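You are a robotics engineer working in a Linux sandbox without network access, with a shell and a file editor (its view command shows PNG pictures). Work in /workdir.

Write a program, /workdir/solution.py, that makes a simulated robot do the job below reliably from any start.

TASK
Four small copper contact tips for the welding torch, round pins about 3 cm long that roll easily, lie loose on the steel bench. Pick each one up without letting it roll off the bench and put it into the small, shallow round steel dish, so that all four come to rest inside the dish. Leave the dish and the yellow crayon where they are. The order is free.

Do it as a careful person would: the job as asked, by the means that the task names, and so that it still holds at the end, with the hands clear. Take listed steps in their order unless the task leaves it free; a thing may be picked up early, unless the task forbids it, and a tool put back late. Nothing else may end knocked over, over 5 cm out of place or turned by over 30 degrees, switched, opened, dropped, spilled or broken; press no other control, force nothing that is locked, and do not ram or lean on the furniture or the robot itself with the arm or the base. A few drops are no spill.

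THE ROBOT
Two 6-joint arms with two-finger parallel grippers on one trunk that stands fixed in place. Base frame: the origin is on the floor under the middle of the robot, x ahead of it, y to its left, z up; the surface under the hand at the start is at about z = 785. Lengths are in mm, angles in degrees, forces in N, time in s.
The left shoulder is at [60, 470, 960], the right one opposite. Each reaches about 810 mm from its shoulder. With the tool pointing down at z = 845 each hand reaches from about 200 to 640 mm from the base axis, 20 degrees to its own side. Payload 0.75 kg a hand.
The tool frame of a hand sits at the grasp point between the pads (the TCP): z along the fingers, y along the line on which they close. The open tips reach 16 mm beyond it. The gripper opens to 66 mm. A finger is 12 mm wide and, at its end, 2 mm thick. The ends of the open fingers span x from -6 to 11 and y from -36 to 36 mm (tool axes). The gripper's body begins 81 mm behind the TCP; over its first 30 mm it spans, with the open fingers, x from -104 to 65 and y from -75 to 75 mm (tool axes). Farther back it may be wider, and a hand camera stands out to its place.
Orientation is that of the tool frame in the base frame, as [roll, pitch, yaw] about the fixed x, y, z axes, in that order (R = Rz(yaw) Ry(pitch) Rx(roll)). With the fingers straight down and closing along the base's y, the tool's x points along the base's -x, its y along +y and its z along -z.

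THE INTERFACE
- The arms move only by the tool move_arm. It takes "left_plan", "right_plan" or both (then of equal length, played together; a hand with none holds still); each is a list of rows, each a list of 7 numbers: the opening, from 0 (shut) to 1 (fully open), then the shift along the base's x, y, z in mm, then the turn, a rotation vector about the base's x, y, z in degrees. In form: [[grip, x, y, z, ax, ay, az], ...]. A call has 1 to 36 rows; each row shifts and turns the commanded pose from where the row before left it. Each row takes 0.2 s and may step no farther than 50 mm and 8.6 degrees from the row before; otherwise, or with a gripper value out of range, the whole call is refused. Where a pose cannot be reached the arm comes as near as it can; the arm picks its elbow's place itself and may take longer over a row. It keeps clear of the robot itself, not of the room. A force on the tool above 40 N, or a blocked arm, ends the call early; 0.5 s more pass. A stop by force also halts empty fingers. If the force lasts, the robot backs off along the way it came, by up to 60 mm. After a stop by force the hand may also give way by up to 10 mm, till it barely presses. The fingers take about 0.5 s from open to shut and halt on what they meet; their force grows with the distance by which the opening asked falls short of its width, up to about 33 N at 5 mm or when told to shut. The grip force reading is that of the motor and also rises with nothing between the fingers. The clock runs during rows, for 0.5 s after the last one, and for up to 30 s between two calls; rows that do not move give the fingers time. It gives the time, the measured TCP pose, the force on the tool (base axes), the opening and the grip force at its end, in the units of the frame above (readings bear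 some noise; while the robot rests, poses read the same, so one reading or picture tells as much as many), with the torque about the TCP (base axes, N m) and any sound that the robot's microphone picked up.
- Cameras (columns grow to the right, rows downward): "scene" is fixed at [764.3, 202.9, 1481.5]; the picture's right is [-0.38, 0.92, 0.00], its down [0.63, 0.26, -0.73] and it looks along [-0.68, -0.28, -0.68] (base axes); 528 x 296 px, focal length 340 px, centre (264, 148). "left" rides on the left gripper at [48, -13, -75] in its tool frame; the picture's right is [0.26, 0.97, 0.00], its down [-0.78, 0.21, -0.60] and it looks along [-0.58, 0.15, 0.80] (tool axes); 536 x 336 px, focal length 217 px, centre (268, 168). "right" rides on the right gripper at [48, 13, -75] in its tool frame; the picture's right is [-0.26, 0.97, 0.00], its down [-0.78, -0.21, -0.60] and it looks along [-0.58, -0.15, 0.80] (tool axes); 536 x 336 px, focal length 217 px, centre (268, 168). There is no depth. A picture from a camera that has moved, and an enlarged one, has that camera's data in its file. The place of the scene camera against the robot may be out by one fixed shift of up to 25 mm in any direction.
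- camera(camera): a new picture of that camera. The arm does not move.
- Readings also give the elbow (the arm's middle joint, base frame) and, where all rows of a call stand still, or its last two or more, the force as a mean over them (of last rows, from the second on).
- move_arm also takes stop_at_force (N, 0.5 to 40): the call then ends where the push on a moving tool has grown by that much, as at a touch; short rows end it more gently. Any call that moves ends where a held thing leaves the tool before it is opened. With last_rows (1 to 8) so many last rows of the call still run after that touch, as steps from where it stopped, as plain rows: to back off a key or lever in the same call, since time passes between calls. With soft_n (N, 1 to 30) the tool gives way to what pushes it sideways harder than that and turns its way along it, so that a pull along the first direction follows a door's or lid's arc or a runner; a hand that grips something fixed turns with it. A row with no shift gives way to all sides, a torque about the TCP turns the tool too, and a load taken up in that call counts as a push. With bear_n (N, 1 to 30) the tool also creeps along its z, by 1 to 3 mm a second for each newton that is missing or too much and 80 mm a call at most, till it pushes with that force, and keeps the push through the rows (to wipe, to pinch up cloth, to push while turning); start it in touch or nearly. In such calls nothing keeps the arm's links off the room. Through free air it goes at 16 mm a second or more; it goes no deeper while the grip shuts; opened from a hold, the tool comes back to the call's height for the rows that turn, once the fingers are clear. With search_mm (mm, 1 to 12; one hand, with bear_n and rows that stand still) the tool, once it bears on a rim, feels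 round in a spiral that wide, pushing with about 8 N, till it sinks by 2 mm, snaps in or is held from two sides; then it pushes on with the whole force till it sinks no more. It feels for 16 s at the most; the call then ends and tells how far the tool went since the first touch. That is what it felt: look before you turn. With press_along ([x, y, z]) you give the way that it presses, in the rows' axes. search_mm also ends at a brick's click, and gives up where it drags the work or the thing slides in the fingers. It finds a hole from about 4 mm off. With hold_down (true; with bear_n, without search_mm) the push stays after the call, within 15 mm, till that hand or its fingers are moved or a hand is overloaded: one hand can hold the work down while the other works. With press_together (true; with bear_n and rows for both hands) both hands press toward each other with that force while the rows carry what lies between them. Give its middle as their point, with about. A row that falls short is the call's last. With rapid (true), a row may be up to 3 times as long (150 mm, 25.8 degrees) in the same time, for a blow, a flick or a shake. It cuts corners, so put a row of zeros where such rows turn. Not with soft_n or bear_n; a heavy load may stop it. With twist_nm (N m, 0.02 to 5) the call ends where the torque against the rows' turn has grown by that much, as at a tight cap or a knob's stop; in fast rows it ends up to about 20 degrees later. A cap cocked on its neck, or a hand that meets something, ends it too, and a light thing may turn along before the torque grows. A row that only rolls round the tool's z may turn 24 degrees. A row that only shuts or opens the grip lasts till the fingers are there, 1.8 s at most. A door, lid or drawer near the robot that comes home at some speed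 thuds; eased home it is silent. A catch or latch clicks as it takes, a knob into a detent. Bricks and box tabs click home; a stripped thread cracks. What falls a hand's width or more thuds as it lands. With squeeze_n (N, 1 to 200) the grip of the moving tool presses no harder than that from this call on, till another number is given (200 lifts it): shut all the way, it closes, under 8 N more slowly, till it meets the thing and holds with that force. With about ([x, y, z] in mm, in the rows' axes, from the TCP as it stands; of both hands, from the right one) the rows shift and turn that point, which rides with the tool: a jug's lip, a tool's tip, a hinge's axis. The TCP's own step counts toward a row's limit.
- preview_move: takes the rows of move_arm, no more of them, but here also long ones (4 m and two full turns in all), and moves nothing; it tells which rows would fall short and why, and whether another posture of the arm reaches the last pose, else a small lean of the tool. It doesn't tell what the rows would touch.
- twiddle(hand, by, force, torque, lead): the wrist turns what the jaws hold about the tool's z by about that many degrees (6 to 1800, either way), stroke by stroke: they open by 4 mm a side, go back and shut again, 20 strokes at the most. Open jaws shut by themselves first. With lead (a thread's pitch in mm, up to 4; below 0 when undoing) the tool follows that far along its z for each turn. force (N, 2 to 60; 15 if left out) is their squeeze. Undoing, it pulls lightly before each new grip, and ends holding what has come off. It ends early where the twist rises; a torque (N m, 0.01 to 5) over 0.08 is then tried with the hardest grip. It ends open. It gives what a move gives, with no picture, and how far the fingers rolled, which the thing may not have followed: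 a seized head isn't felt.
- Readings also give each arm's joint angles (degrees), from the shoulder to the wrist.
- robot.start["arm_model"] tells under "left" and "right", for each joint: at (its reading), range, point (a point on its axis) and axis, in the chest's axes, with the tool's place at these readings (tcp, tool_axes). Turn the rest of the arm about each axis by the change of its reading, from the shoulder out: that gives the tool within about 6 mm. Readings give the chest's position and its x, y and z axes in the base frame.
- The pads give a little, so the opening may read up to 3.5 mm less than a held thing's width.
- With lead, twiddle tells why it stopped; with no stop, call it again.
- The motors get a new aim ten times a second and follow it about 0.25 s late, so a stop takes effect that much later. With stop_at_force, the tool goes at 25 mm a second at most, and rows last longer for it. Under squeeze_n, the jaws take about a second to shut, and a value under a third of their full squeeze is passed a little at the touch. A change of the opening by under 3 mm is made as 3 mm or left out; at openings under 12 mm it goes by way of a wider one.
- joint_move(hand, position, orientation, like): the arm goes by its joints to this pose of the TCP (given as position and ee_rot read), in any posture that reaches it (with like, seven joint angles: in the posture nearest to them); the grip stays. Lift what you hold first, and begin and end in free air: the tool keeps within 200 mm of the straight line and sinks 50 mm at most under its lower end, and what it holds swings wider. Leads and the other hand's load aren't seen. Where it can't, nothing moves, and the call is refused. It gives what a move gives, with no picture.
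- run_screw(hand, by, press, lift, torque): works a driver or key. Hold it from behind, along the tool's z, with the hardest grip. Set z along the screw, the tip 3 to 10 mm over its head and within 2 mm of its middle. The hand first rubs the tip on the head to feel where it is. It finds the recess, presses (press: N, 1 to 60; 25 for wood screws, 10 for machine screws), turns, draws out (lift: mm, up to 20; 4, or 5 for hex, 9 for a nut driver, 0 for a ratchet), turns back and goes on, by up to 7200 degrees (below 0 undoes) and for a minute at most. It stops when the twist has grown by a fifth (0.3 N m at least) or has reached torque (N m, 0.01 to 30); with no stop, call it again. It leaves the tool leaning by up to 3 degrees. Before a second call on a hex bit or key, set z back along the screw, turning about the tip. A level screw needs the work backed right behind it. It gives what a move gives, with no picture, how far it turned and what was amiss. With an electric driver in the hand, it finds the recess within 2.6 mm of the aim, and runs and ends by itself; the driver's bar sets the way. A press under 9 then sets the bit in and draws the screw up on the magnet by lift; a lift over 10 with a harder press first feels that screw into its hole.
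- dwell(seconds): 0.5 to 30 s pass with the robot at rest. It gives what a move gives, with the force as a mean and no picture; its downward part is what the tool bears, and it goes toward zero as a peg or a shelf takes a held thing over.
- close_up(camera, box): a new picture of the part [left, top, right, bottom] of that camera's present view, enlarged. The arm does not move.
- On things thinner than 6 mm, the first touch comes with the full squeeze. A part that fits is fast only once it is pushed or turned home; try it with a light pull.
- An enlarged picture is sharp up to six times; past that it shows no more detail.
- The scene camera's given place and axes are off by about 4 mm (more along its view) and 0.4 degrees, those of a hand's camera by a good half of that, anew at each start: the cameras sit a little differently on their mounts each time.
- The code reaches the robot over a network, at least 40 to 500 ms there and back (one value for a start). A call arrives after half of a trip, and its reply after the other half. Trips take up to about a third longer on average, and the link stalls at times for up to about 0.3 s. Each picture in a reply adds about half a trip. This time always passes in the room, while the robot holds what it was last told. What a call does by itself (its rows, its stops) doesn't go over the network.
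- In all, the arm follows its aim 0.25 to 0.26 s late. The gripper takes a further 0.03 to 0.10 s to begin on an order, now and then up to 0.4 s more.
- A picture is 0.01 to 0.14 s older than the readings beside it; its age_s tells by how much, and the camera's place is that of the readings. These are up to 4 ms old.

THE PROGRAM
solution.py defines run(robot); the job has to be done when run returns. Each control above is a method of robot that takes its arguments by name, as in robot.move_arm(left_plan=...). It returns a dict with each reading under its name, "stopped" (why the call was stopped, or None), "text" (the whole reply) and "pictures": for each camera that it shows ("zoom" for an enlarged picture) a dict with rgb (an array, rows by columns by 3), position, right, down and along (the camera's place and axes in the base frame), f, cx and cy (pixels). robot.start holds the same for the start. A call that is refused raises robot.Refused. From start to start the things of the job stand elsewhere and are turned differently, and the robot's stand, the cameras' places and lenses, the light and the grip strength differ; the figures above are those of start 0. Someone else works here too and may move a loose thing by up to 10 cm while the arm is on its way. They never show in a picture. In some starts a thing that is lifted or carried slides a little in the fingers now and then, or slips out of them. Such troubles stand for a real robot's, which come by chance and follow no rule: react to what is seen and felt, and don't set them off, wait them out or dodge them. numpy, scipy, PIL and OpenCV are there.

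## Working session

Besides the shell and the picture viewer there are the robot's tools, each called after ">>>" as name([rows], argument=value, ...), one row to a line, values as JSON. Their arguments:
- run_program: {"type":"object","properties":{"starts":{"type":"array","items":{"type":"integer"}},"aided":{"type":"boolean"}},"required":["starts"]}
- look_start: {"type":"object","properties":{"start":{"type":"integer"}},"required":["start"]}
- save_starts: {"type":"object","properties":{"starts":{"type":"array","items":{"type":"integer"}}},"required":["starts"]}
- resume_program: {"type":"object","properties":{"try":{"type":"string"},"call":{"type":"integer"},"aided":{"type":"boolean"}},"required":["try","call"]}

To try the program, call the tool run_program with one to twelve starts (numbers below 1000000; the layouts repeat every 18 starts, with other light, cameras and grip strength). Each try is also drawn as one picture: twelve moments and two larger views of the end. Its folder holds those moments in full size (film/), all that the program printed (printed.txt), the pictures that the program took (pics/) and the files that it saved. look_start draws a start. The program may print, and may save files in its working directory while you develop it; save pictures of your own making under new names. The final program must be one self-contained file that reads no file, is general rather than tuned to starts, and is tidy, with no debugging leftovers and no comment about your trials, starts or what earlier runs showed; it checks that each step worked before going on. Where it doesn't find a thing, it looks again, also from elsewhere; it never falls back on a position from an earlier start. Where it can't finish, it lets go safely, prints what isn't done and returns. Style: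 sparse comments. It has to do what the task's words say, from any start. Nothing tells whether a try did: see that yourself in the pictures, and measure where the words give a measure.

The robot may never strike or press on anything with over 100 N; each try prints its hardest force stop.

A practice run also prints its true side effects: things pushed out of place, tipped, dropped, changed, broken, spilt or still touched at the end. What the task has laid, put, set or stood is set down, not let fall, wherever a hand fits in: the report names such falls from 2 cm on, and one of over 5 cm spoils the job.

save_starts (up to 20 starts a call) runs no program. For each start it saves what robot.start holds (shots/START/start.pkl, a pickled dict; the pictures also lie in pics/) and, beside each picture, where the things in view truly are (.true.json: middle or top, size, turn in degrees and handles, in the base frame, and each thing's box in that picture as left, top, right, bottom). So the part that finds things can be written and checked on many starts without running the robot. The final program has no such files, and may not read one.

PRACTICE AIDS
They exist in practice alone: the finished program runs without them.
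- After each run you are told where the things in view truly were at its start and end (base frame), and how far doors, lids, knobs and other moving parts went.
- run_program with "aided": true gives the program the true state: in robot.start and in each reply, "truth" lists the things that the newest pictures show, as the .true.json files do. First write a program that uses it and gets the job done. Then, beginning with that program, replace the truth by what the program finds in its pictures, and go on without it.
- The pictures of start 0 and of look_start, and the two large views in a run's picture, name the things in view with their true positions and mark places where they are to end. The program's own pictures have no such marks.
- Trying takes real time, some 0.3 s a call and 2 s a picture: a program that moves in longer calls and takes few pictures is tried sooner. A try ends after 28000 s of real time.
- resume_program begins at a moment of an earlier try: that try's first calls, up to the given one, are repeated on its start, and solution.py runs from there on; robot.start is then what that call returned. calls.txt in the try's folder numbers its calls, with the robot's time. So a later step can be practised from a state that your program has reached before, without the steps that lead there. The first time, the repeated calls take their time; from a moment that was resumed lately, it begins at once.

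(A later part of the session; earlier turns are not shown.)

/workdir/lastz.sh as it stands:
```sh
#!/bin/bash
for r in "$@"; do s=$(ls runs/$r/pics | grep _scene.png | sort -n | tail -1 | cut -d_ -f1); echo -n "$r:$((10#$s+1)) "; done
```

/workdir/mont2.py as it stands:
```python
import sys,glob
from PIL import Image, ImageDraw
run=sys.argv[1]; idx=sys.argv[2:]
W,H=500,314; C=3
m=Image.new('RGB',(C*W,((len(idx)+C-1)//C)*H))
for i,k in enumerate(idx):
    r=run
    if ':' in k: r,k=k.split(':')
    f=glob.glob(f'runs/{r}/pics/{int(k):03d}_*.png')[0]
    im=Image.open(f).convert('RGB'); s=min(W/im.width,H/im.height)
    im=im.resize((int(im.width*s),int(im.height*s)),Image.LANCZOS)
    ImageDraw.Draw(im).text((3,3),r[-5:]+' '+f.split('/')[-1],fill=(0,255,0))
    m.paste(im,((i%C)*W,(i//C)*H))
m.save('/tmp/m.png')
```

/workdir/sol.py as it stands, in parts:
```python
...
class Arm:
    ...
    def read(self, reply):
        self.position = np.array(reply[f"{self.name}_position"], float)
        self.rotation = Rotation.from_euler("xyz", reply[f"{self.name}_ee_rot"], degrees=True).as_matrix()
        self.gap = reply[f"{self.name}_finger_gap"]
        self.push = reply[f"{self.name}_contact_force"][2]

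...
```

View /tmp/m.png

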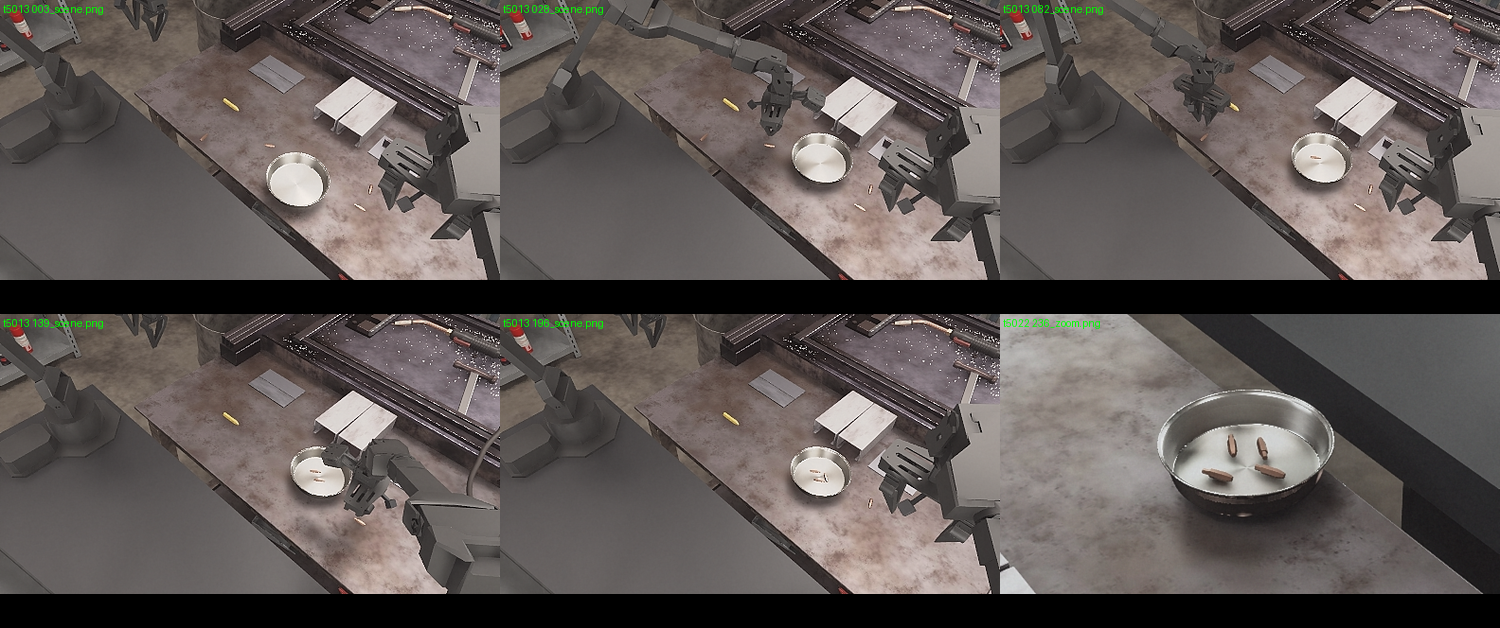

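>>> run_program(starts=[72010,72011,72012,72013,72014,72015,72016,72017,72018,72019,72020,72021])

```text
start 72010: the program ran to its end; ended at 269 s after 186 calls; force stops 0; side effects: none; picture: runs/020_start72010/film.png
truly, at the start (base frame, mm): contact tip middle [333.0, 167.0, 788.0], turned 166.0 degrees; tip dish middle [356.0, -16.0, 806.0], turned -162.0 degrees; contact tip middle [457.0, 152.0, 788.0], turned 10.0 degrees; contact tip middle [334.0, -149.0, 788.0], turned 110.0 degrees; contact tip middle [406.0, -201.0, 788.0], turned -13.0 degrees; yellow marking crayon middle [395.0, 290.0, 790.0], turned -90.0 degrees; channel offcut middle [610.0, 56.0, 810.0], turned -92.0 degrees; butt joint plate middle [564.0, 290.0, 787.0], turned -90.0 degrees; channel offcut middle [610.0, -21.0, 810.0], turned -90.0 degrees; angle bracket middle [587.0, -150.0, 804.0], turned -90.0 degrees; fillet base plate middle [570.0, -150.0, 787.0], turned -90.0 degrees; butt joint plate middle [616.0, 290.0, 787.0], turned -90.0 degrees
truly, at the end (base frame, mm): contact tip middle [333.0, -21.0, 802.0], turned 119.0 degrees; tip dish middle [356.0, -16.0, 806.0], turned -162.0 degrees; contact tip middle [357.0, -1.0, 802.0], turned -77.0 degrees; contact tip middle [381.0, -2.0, 802.0], turned 56.0 degrees; contact tip middle [364.0, -34.0, 802.0], turned 55.0 degrees; yellow marking crayon middle [395.0, 290.0, 790.0], turned -90.0 degrees; butt joint plate middle [564.0, 290.0, 787.0], turned -90.0 degrees
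truly, parts that move: near clamp arm turns from 0 (shut) to 85 (open) degrees: 1.3 at the start, 1.3 to 1.3 on the way, 1.3 at the end; near clamp handle turns from 0 (shut) to 60 (open) degrees: -0 at the start, -0 to -0 on the way, -0 at the end
All four contact tips are in the dish.

start 72011: the program ran to its end; ended at 268 s after 215 calls; force stops 0; side effects: none; picture: runs/020_start72011/film.png
truly, at the start (base frame, mm): contact tip middle [356.0, 112.0, 788.0], turned 102.0 degrees; tip dish middle [417.0, -51.0, 806.0], turned 87.0 degrees; contact tip middle [362.0, 212.0, 788.0], turned 9.0 degrees; contact tip middle [323.0, -214.0, 788.0], turned 154.0 degrees; contact tip middle [433.0, -232.0, 788.0], turned -108.0 degrees; yellow marking crayon middle [395.0, 240.0, 790.0], turned -90.0 degrees; butt joint plate middle [564.0, 240.0, 787.0], turned -90.0 degrees; channel offcut middle [610.0, 6.0, 810.0], turned -92.0 degrees; butt joint plate middle [616.0, 240.0, 787.0], turned -90.0 degrees; channel offcut middle [610.0, -71.0, 810.0], turned -90.0 degrees; angle bracket middle [587.0, -200.0, 804.0], turned -90.0 degrees; fillet base plate middle [570.0, -200.0, 787.0], turned -90.0 degrees
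truly, at the end (base frame, mm): contact tip middle [436.0, -32.0, 802.0], turned 128.0 degrees; tip dish middle [416.0, -49.0, 806.0], turned 89.0 degrees; contact tip middle [432.0, -59.0, 802.0], turned -55.0 degrees; contact tip middle [406.0, -60.0, 802.0], turned -89.0 degrees; contact tip middle [390.0, -38.0, 802.0], turned -125.0 degrees; yellow marking crayon middle [395.0, 240.0, 790.0], turned -90.0 degrees
truly, parts that move: near clamp arm turns from 0 (shut) to 85 (open) degrees: 1.3 at the start, 1.3 to 1.3 on the way, 1.3 at the end; near clamp handle turns from 0 (shut) to 60 (open) degrees: -0 at the start, -0 to -0 on the way, -0 at the end
All four contact tips are in the dish.

start 72012: the program ran to its end; ended at 282 s after 278 calls; force stops 0; side effects: none; picture: runs/020_start72012/film.png
truly, at the start (base frame, mm): contact tip middle [388.0, 97.0, 788.0], turned -100.0 degrees; tip dish middle [316.0, -59.0, 806.0], turned -87.0 degrees; contact tip middle [399.0, 227.0, 788.0], turned 87.0 degrees; contact tip middle [477.0, -99.0, 788.0], turned 83.0 degrees; contact tip middle [416.0, -234.0, 788.0], turned 47.0 degrees; yellow marking crayon middle [395.0, 290.0, 790.0], turned -90.0 degrees; angle bracket middle [587.0, -150.0, 804.0], turned -90.0 degrees; fillet base plate middle [570.0, -150.0, 787.0], turned -90.0 degrees; channel offcut middle [610.0, -21.0, 810.0], turned -90.0 degrees; butt joint plate middle [564.0, 290.0, 787.0], turned -90.0 degrees; channel offcut middle [610.0, 56.0, 810.0], turned -92.0 degrees; butt joint plate middle [616.0, 290.0, 787.0], turned -90.0 degrees
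truly, at the end (base frame, mm): contact tip middle [317.0, -35.0, 802.0], turned -63.0 degrees; tip dish middle [316.0, -59.0, 806.0], turned -87.0 degrees; contact tip middle [351.0, -62.0, 802.0], turned -62.0 degrees; contact tip middle [310.0, -83.0, 802.0], turned 52.0 degrees; contact tip middle [304.0, -54.0, 802.0], turned 54.0 degrees; yellow marking crayon middle [395.0, 290.0, 790.0], turned -90.0 degrees; butt joint plate middle [564.0, 290.0, 787.0], turned -90.0 degrees
truly, parts that move: near clamp arm turns from 0 (shut) to 85 (open) degrees: 1.3 at the start, 1.3 to 1.3 on the way, 1.3 at the end; near clamp handle turns from 0 (shut) to 60 (open) degrees: -0 at the start, -0 to -0 on the way, -0 at the end
Setback: a tip slipped from the fingers
All four contact tips are in the dish.

start 72013: the program ran to its end; ended at 269 s after 213 calls; force stops 0; side effects: none; picture: runs/020_start72013/film.png
truly, at the start (base frame, mm): contact tip middle [494.0, 142.0, 788.0], turned 6.0 degrees; tip dish middle [402.0, 14.0, 806.0], turned 81.0 degrees; contact tip middle [287.0, 108.0, 788.0], turned 43.0 degrees; contact tip middle [313.0, -112.0, 788.0], turned -119.0 degrees; contact tip middle [448.0, -170.0, 788.0], turned 66.0 degrees; yellow marking crayon middle [395.0, 340.0, 790.0], turned -90.0 degrees; channel offcut middle [610.0, 106.0, 810.0], turned -92.0 degrees; channel offcut middle [610.0, 29.0, 810.0], turned -90.0 degrees; butt joint plate middle [564.0, 340.0, 787.0], turned -90.0 degrees; angle bracket middle [587.0, -100.0, 804.0], turned -90.0 degrees; fillet base plate middle [570.0, -100.0, 787.0], turned -90.0 degrees; butt joint plate middle [616.0, 340.0, 787.0], turned -90.0 degrees
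truly, at the end (base frame, mm): contact tip middle [380.0, 0.0, 802.0], turned -60.0 degrees; tip dish middle [401.0, 13.0, 806.0], turned 81.0 degrees; contact tip middle [393.0, 32.0, 802.0], turned -57.0 degrees; contact tip middle [418.0, 2.0, 802.0], turned -126.0 degrees; contact tip middle [420.0, 36.0, 802.0], turned 55.0 degrees
truly, parts that move: near clamp arm turns from 0 (shut) to 85 (open) degrees: 1.3 at the start, 1.3 to 1.3 on the way, 1.3 at the end
All four contact tips are in the dish.

start 72014: the program ran to its end; ended at 285 s after 272 calls; force stops 0; side effects: none; picture: runs/020_start72014/film.png
truly, at the start (base frame, mm): contact tip middle [263.0, 118.0, 788.0], turned -109.0 degrees; tip dish middle [330.0, -40.0, 806.0], turned 163.0 degrees; contact tip middle [407.0, 143.0, 788.0], turned -135.0 degrees; contact tip middle [471.0, -121.0, 788.0], turned 99.0 degrees; contact tip middle [458.0, -180.0, 788.0], turned 169.0 degrees; yellow marking crayon middle [395.0, 340.0, 790.0], turned -90.0 degrees; angle bracket middle [587.0, -100.0, 804.0], turned -90.0 degrees; fillet base plate middle [570.0, -100.0, 787.0], turned -90.0 degrees; channel offcut middle [610.0, 106.0, 810.0], turned -92.0 degrees; channel offcut middle [610.0, 29.0, 810.0], turned -90.0 degrees
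truly, at the end (base frame, mm): contact tip middle [304.0, -41.0, 802.0], turned -65.0 degrees; tip dish middle [330.0, -40.0, 806.0], turned 163.0 degrees; contact tip middle [327.0, -22.0, 802.0], turned 118.0 degrees; contact tip middle [331.0, -54.0, 802.0], turned 58.0 degrees; contact tip middle [351.0, -15.0, 802.0], turned -122.0 degrees
truly, parts that move: near clamp arm turns from 0 (shut) to 85 (open) degrees: 1.3 at the start, 1.3 to 1.3 on the way, 1.3 at the end; near clamp handle turns from 0 (shut) to 60 (open) degrees: -0 at the start, -0 to -0 on the way, -0 at the end; first ram pusher slides from 0 (shut) to 25 (open) mm: 21.7 at the start, 21.7 to 21.7 on the way, 21.7 at the end
All four contact tips are in the dish.

start 72015: the program ran to its end; ended at 230 s after 219 calls; force stops 0; side effects: none; picture: runs/020_start72015/film.png
truly, at the start (base frame, mm): contact tip middle [368.0, 240.0, 788.0], turned -175.0 degrees; tip dish middle [409.0, -38.0, 806.0], turned -76.0 degrees; contact tip middle [322.0, 187.0, 788.0], turned 145.0 degrees; contact tip middle [500.0, -160.0, 788.0], turned 138.0 degrees; contact tip middle [430.0, -250.0, 788.0], turned 128.0 degrees; yellow marking crayon middle [445.0, 290.0, 790.0], turned -90.0 degrees
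truly, at the end (base frame, mm): contact tip middle [409.0, -13.0, 802.0], turned 126.0 degrees; tip dish middle [409.0, -38.0, 806.0], turned -77.0 degrees; contact tip middle [387.0, -39.0, 802.0], turned 123.0 degrees; contact tip middle [423.0, -61.0, 802.0], turned -132.0 degrees; contact tip middle [442.0, -31.0, 802.0], turned -132.0 degrees
truly, parts that move: near clamp arm turns from 0 (shut) to 85 (open) degrees: 1.3 at the start, 1.3 to 1.3 on the way, 1.3 at the end; near clamp handle turns from 0 (shut) to 60 (open) degrees: -0 at the start, -0 to -0 on the way, -0 at the end
All four contact tips are in the dish.

start 72016: the program ran to its end; ended at 189 s after 194 calls; force stops 0; side effects: none; picture: runs/020_start72016/film.png
truly, at the start (base frame, mm): contact tip middle [363.0, 135.0, 788.0], turned 120.0 degrees; tip dish middle [317.0, -18.0, 806.0], turned -37.0 degrees; contact tip middle [271.0, 300.0, 788.0], turned 17.0 degrees; contact tip middle [324.0, -153.0, 788.0], turned 58.0 degrees; contact tip middle [328.0, -316.0, 788.0], turned -146.0 degrees; fillet base plate middle [570.0, -150.0, 787.0], turned -90.0 degrees; angle bracket middle [587.0, -150.0, 804.0], turned -90.0 degrees; yellow marking crayon middle [395.0, 290.0, 790.0], turned -90.0 degrees; channel offcut middle [610.0, -21.0, 810.0], turned -90.0 degrees; channel offcut middle [610.0, 56.0, 810.0], turned -92.0 degrees
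truly, at the end (base frame, mm): contact tip middle [297.0, -1.0, 802.0], turned 116.0 degrees; tip dish middle [317.0, -18.0, 806.0], turned -37.0 degrees; contact tip middle [333.0, -3.0, 802.0], turned -61.0 degrees; contact tip middle [334.0, -41.0, 802.0], turned 54.0 degrees; contact tip middle [307.0, -37.0, 802.0], turned -124.0 degrees
truly, parts that move: near clamp arm turns from 0 (shut) to 85 (open) degrees: 1.3 at the start, 1.3 to 1.3 on the way, 1.3 at the end
All four contact tips are in the dish.

start 72017: the program ran to its end; ended at 212 s after 213 calls; force stops 0; side effects: none; picture: runs/020_start72017/film.png
truly, at the start (base frame, mm): contact tip middle [437.0, 19.0, 788.0], turned 22.0 degrees; tip dish middle [308.0, -17.0, 806.0], turned -146.0 degrees; contact tip middle [266.0, 143.0, 788.0], turned 165.0 degrees; contact tip middle [325.0, -208.0, 788.0], turned 114.0 degrees; contact tip middle [338.0, -430.0, 788.0], turned 43.0 degrees; yellow marking crayon middle [395.0, 240.0, 790.0], turned -90.0 degrees; channel offcut middle [610.0, 6.0, 810.0], turned -92.0 degrees; channel offcut middle [610.0, -71.0, 810.0], turned -90.0 degrees; butt joint plate middle [564.0, 240.0, 787.0], turned -90.0 degrees; fillet base plate middle [570.0, -200.0, 787.0], turned -90.0 degrees; angle bracket middle [587.0, -200.0, 804.0], turned -90.0 degrees
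truly, at the end (base frame, mm): contact tip middle [301.0, 3.0, 802.0], turned -61.0 degrees; tip dish middle [308.0, -17.0, 806.0], turned -146.0 degrees; contact tip middle [333.0, -9.0, 802.0], turned 121.0 degrees; contact tip middle [311.0, -31.0, 802.0], turned -119.0 degrees; contact tip middle [284.0, -24.0, 802.0], turned 64.0 degrees; yellow marking crayon middle [395.0, 240.0, 790.0], turned -90.0 degrees
truly, parts that move: near clamp arm turns from 0 (shut) to 85 (open) degrees: 1.3 at the start, 1.3 to 1.3 on the way, 1.3 at the end; first ram pusher slides from 0 (shut) to 25 (open) mm: 21.7 at the start, 21.7 to 21.7 on the way, 21.7 at the end
All four contact tips are in the dish.

start 72018: the program ran to its end; ended at 232 s after 215 calls; force stops 0; side effects: none; picture: runs/020_start72018/film.png
truly, at the start (base frame, mm): contact tip middle [382.0, 192.0, 788.0], turned 84.0 degrees; tip dish middle [292.0, -8.0, 806.0], turned -3.0 degrees; contact tip middle [377.0, 136.0, 788.0], turned -167.0 degrees; contact tip middle [314.0, -174.0, 788.0], turned -167.0 degrees; contact tip middle [330.0, -272.0, 788.0], turned -63.0 degrees; yellow marking crayon middle [395.0, 290.0, 790.0], turned -90.0 degrees; channel offcut middle [610.0, 56.0, 810.0], turned -92.0 degrees; channel offcut middle [610.0, -21.0, 810.0], turned -90.0 degrees; butt joint plate middle [564.0, 290.0, 787.0], turned -90.0 degrees; angle bracket middle [587.0, -150.0, 804.0], turned -90.0 degrees; fillet base plate middle [570.0, -150.0, 787.0], turned -90.0 degrees; butt joint plate middle [616.0, 290.0, 787.0], turned -90.0 degrees
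truly, at the end (base frame, mm): contact tip middle [284.0, 17.0, 802.0], turned 116.0 degrees; tip dish middle [292.0, -8.0, 806.0], turned -3.0 degrees; contact tip middle [319.0, -6.0, 802.0], turned 118.0 degrees; contact tip middle [297.0, -28.0, 802.0], turned 60.0 degrees; yellow marking crayon middle [395.0, 290.0, 790.0], turned -90.0 degrees
truly, parts that move: near clamp arm turns from 0 (shut) to 85 (open) degrees: 1.3 at the start, 1.3 to 1.3 on the way, 1.3 at the end
All four contact tips are in the dish.

start 72019: the program ran to its end; ended at 221 s after 194 calls; force stops 0; side effects: none; picture: runs/020_start72019/film.png
truly, at the start (base frame, mm): contact tip middle [319.0, 283.0, 788.0], turned -66.0 degrees; tip dish middle [349.0, 35.0, 806.0], turned 102.0 degrees; contact tip middle [453.0, 168.0, 788.0], turned 37.0 degrees; contact tip middle [356.0, -131.0, 788.0], turned 169.0 degrees; contact tip middle [416.0, -302.0, 788.0], turned -113.0 degrees; yellow marking crayon middle [395.0, 340.0, 790.0], turned -90.0 degrees; channel offcut middle [610.0, 106.0, 810.0], turned -92.0 degrees; butt joint plate middle [564.0, 340.0, 787.0], turned -90.0 degrees; channel offcut middle [610.0, 29.0, 810.0], turned -90.0 degrees; butt joint plate middle [616.0, 340.0, 787.0], turned -90.0 degrees; fillet base plate middle [570.0, -100.0, 787.0], turned -90.0 degrees; angle bracket middle [587.0, -100.0, 804.0], turned -90.0 degrees
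truly, at the end (base frame, mm): contact tip middle [357.0, 55.0, 802.0], turned -57.0 degrees; tip dish middle [349.0, 35.0, 806.0], turned 102.0 degrees; contact tip middle [328.0, 52.0, 802.0], turned -60.0 degrees; contact tip middle [358.0, 23.0, 802.0], turned -121.0 degrees; contact tip middle [326.0, 18.0, 802.0], turned -118.0 degrees; yellow marking crayon middle [395.0, 340.0, 790.0], turned -90.0 degrees
truly, parts that move: near clamp arm turns from 0 (shut) to 85 (open) degrees: 1.3 at the start, 1.3 to 1.3 on the way, 1.3 at the end; near clamp handle turns from 0 (shut) to 60 (open) degrees: -0 at the start, -0 to -0 on the way, -0 at the end
All four contact tips are in the dish.

start 72020: the program ran to its end; ended at 287 s after 198 calls; force stops 0; side effects: none; picture: runs/020_start72020/film.png
truly, at the start (base frame, mm): contact tip middle [458.0, 193.0, 788.0], turned -58.0 degrees; tip dish middle [349.0, -71.0, 806.0], turned 133.0 degrees; contact tip middle [414.0, 203.0, 788.0], turned 130.0 degrees; contact tip middle [494.0, -143.0, 788.0], turned 153.0 degrees; contact tip middle [301.0, -373.0, 788.0], turned 58.0 degrees; fillet base plate middle [570.0, -150.0, 787.0], turned -90.0 degrees; angle bracket middle [587.0, -150.0, 804.0], turned -90.0 degrees; yellow marking crayon middle [395.0, 290.0, 790.0], turned -90.0 degrees; channel offcut middle [610.0, -21.0, 810.0], turned -90.0 degrees; channel offcut middle [610.0, 56.0, 810.0], turned -92.0 degrees
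truly, at the end (base frame, mm): contact tip middle [337.0, -82.0, 802.0], turned -62.0 degrees; tip dish middle [348.0, -68.0, 806.0], turned 134.0 degrees; contact tip middle [369.0, -94.0, 802.0], turned 122.0 degrees; contact tip middle [372.0, -60.0, 802.0], turned -145.0 degrees; contact tip middle [349.0, -44.0, 802.0], turned 57.0 degrees; yellow marking crayon middle [395.0, 290.0, 790.0], turned -90.0 degrees
truly, parts that move: near clamp arm turns from 0 (shut) to 85 (open) degrees: 1.3 at the start, 1.3 to 1.3 on the way, 1.3 at the end; near clamp handle turns from 0 (shut) to 60 (open) degrees: -0 at the start, -0 to -0 on the way, -0 at the end
All four contact tips are in the dish.

start 72021: the program ran to its end; ended at 239 s after 237 calls; force stops 0; side effects: none; picture: runs/020_start72021/film.png
truly, at the start (base frame, mm): contact tip middle [361.0, 175.0, 788.0], turned -66.0 degrees; tip dish middle [344.0, 47.0, 806.0], turned -165.0 degrees; contact tip middle [417.0, 168.0, 788.0], turned 8.0 degrees; contact tip middle [363.0, -90.0, 788.0], turned -51.0 degrees; contact tip middle [335.0, -234.0, 788.0], turned 9.0 degrees; yellow marking crayon middle [395.0, 340.0, 790.0], turned -90.0 degrees; angle bracket middle [587.0, -100.0, 804.0], turned -90.0 degrees; fillet base plate middle [570.0, -100.0, 787.0], turned -90.0 degrees; channel offcut middle [610.0, 106.0, 810.0], turned -92.0 degrees; butt joint plate middle [564.0, 340.0, 787.0], turned -90.0 degrees; channel offcut middle [610.0, 29.0, 810.0], turned -90.0 degrees; butt joint plate middle [616.0, 340.0, 787.0], turned -90.0 degrees; near frame rail middle [745.0, -58.0, 869.0], turned -90.0 degrees
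truly, at the end (base frame, mm): contact tip middle [338.0, 68.0, 802.0], turned -56.0 degrees; tip dish middle [344.0, 46.0, 806.0], turned -165.0 degrees; contact tip middle [371.0, 44.0, 802.0], turned -54.0 degrees; contact tip middle [354.0, 27.0, 802.0], turned 52.0 degrees; contact tip middle [332.0, 41.0, 802.0], turned 58.0 degrees; yellow marking crayon middle [395.0, 340.0, 790.0], turned -90.0 degrees
All four contact tips are in the dish.
```

```bash
cd /workdir && python3 - <<'EOF'
import glob,os,re
for r in ('019_start72004','020_start72012'):
    fs=sorted(os.path.basename(f) for f in glob.glob(f'runs/{r}/pics/*.png'))
    ks=[int(f[:3]) for i,f in enumerate(fs) if 'scene' in f and i+4<len(fs) and all('zoom' in g for g in fs[i+1:i+5])]
    print(r,ks)
    open('/tmp/'+r,'w').write(f'{r}:{ks[1]} {r}:{ks[1]+1} ')
EOF
python3 mont2.py x $(cat /tmp/019_start72004 /tmp/020_start72012) $(./lastz.sh 020_start72018); cmp sol.py solution.py && python3 -c "import ast;ast.parse(open('solution.py').read());print('ok')"; grep -nE "#" solution.py | cut -c1-140
```

```text
019_start72004 [3, 167, 235]
020_start72012 [3, 96, 300]
ok
13:STOCK_HEIGHT = 55.0  # of the other things that stand on it
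17:PIN_PROFILE = ([-14, -8.1, -7.9, 7, 14], [2.2, 2.2, 3.8, 3.8, 2.2])  # stem, body, nose
21:TIP = np.array([3.5, 0.0, 16.0])  # middle of the fingers' end edges, tool frame
22:HOUSING = np.r_[np.mgrid[-104:65:7j, -75:75:7j, -81:-80].reshape(3, -1).T,  # gripper's body and camera
26:EASY_REACH, FULL_REACH = 555.0, 590.0  # shoulder to wrist
30:SINKING_PUSH, BLOCKED_PUSH = 4.5, 13.0  # upward force as read: from friction alone, and against something
44:# Geometry
125:# Vision
273:            if dish is not None:  # they lie close there, and no part of one may count for another
332:# Motion
417:        # The wrist cannot roll through the side that faces its shoulder, so long turns go the other way.
436:            # Friction swallows the first part of a move that reverses the joints.
459:            slack = max(level - 5 - self.push, 0)  # left in the joints from rising
507:    turn: float  # of the tool from the pin's axis: across the pin, or end to end
582:# The job
591:        self.contents = []  # pins in the dish, from its centre
594:        self.failures = []  # place of the pin, rotation of the hand
764:        for glare in (True, False):  # lit bench between the fingers' shadows can pass for glare
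793:                # Close by the dish, come down farther out and then in from the side, so as not to land on the rim.
817:            # A high touch may have been on the pin itself.
846:        # Unless the hand has just been rising, it sags as it sets off.
```

View /tmp/m.png

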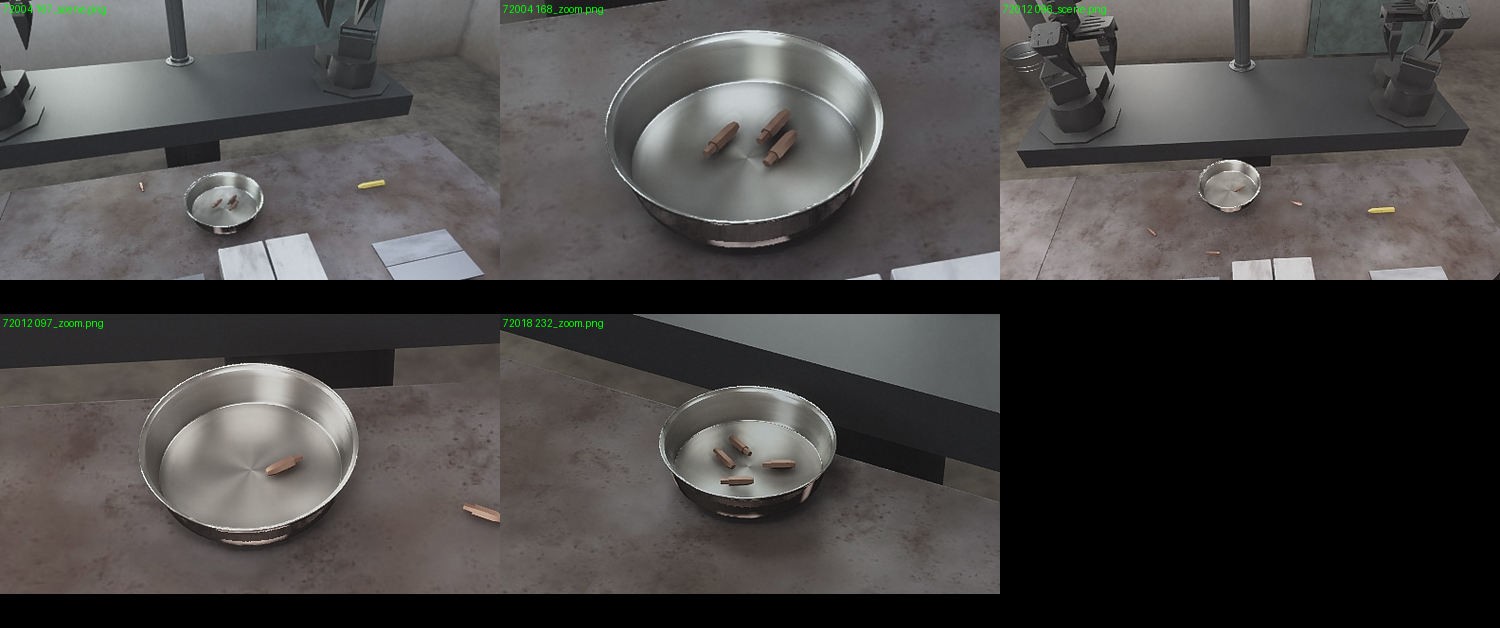

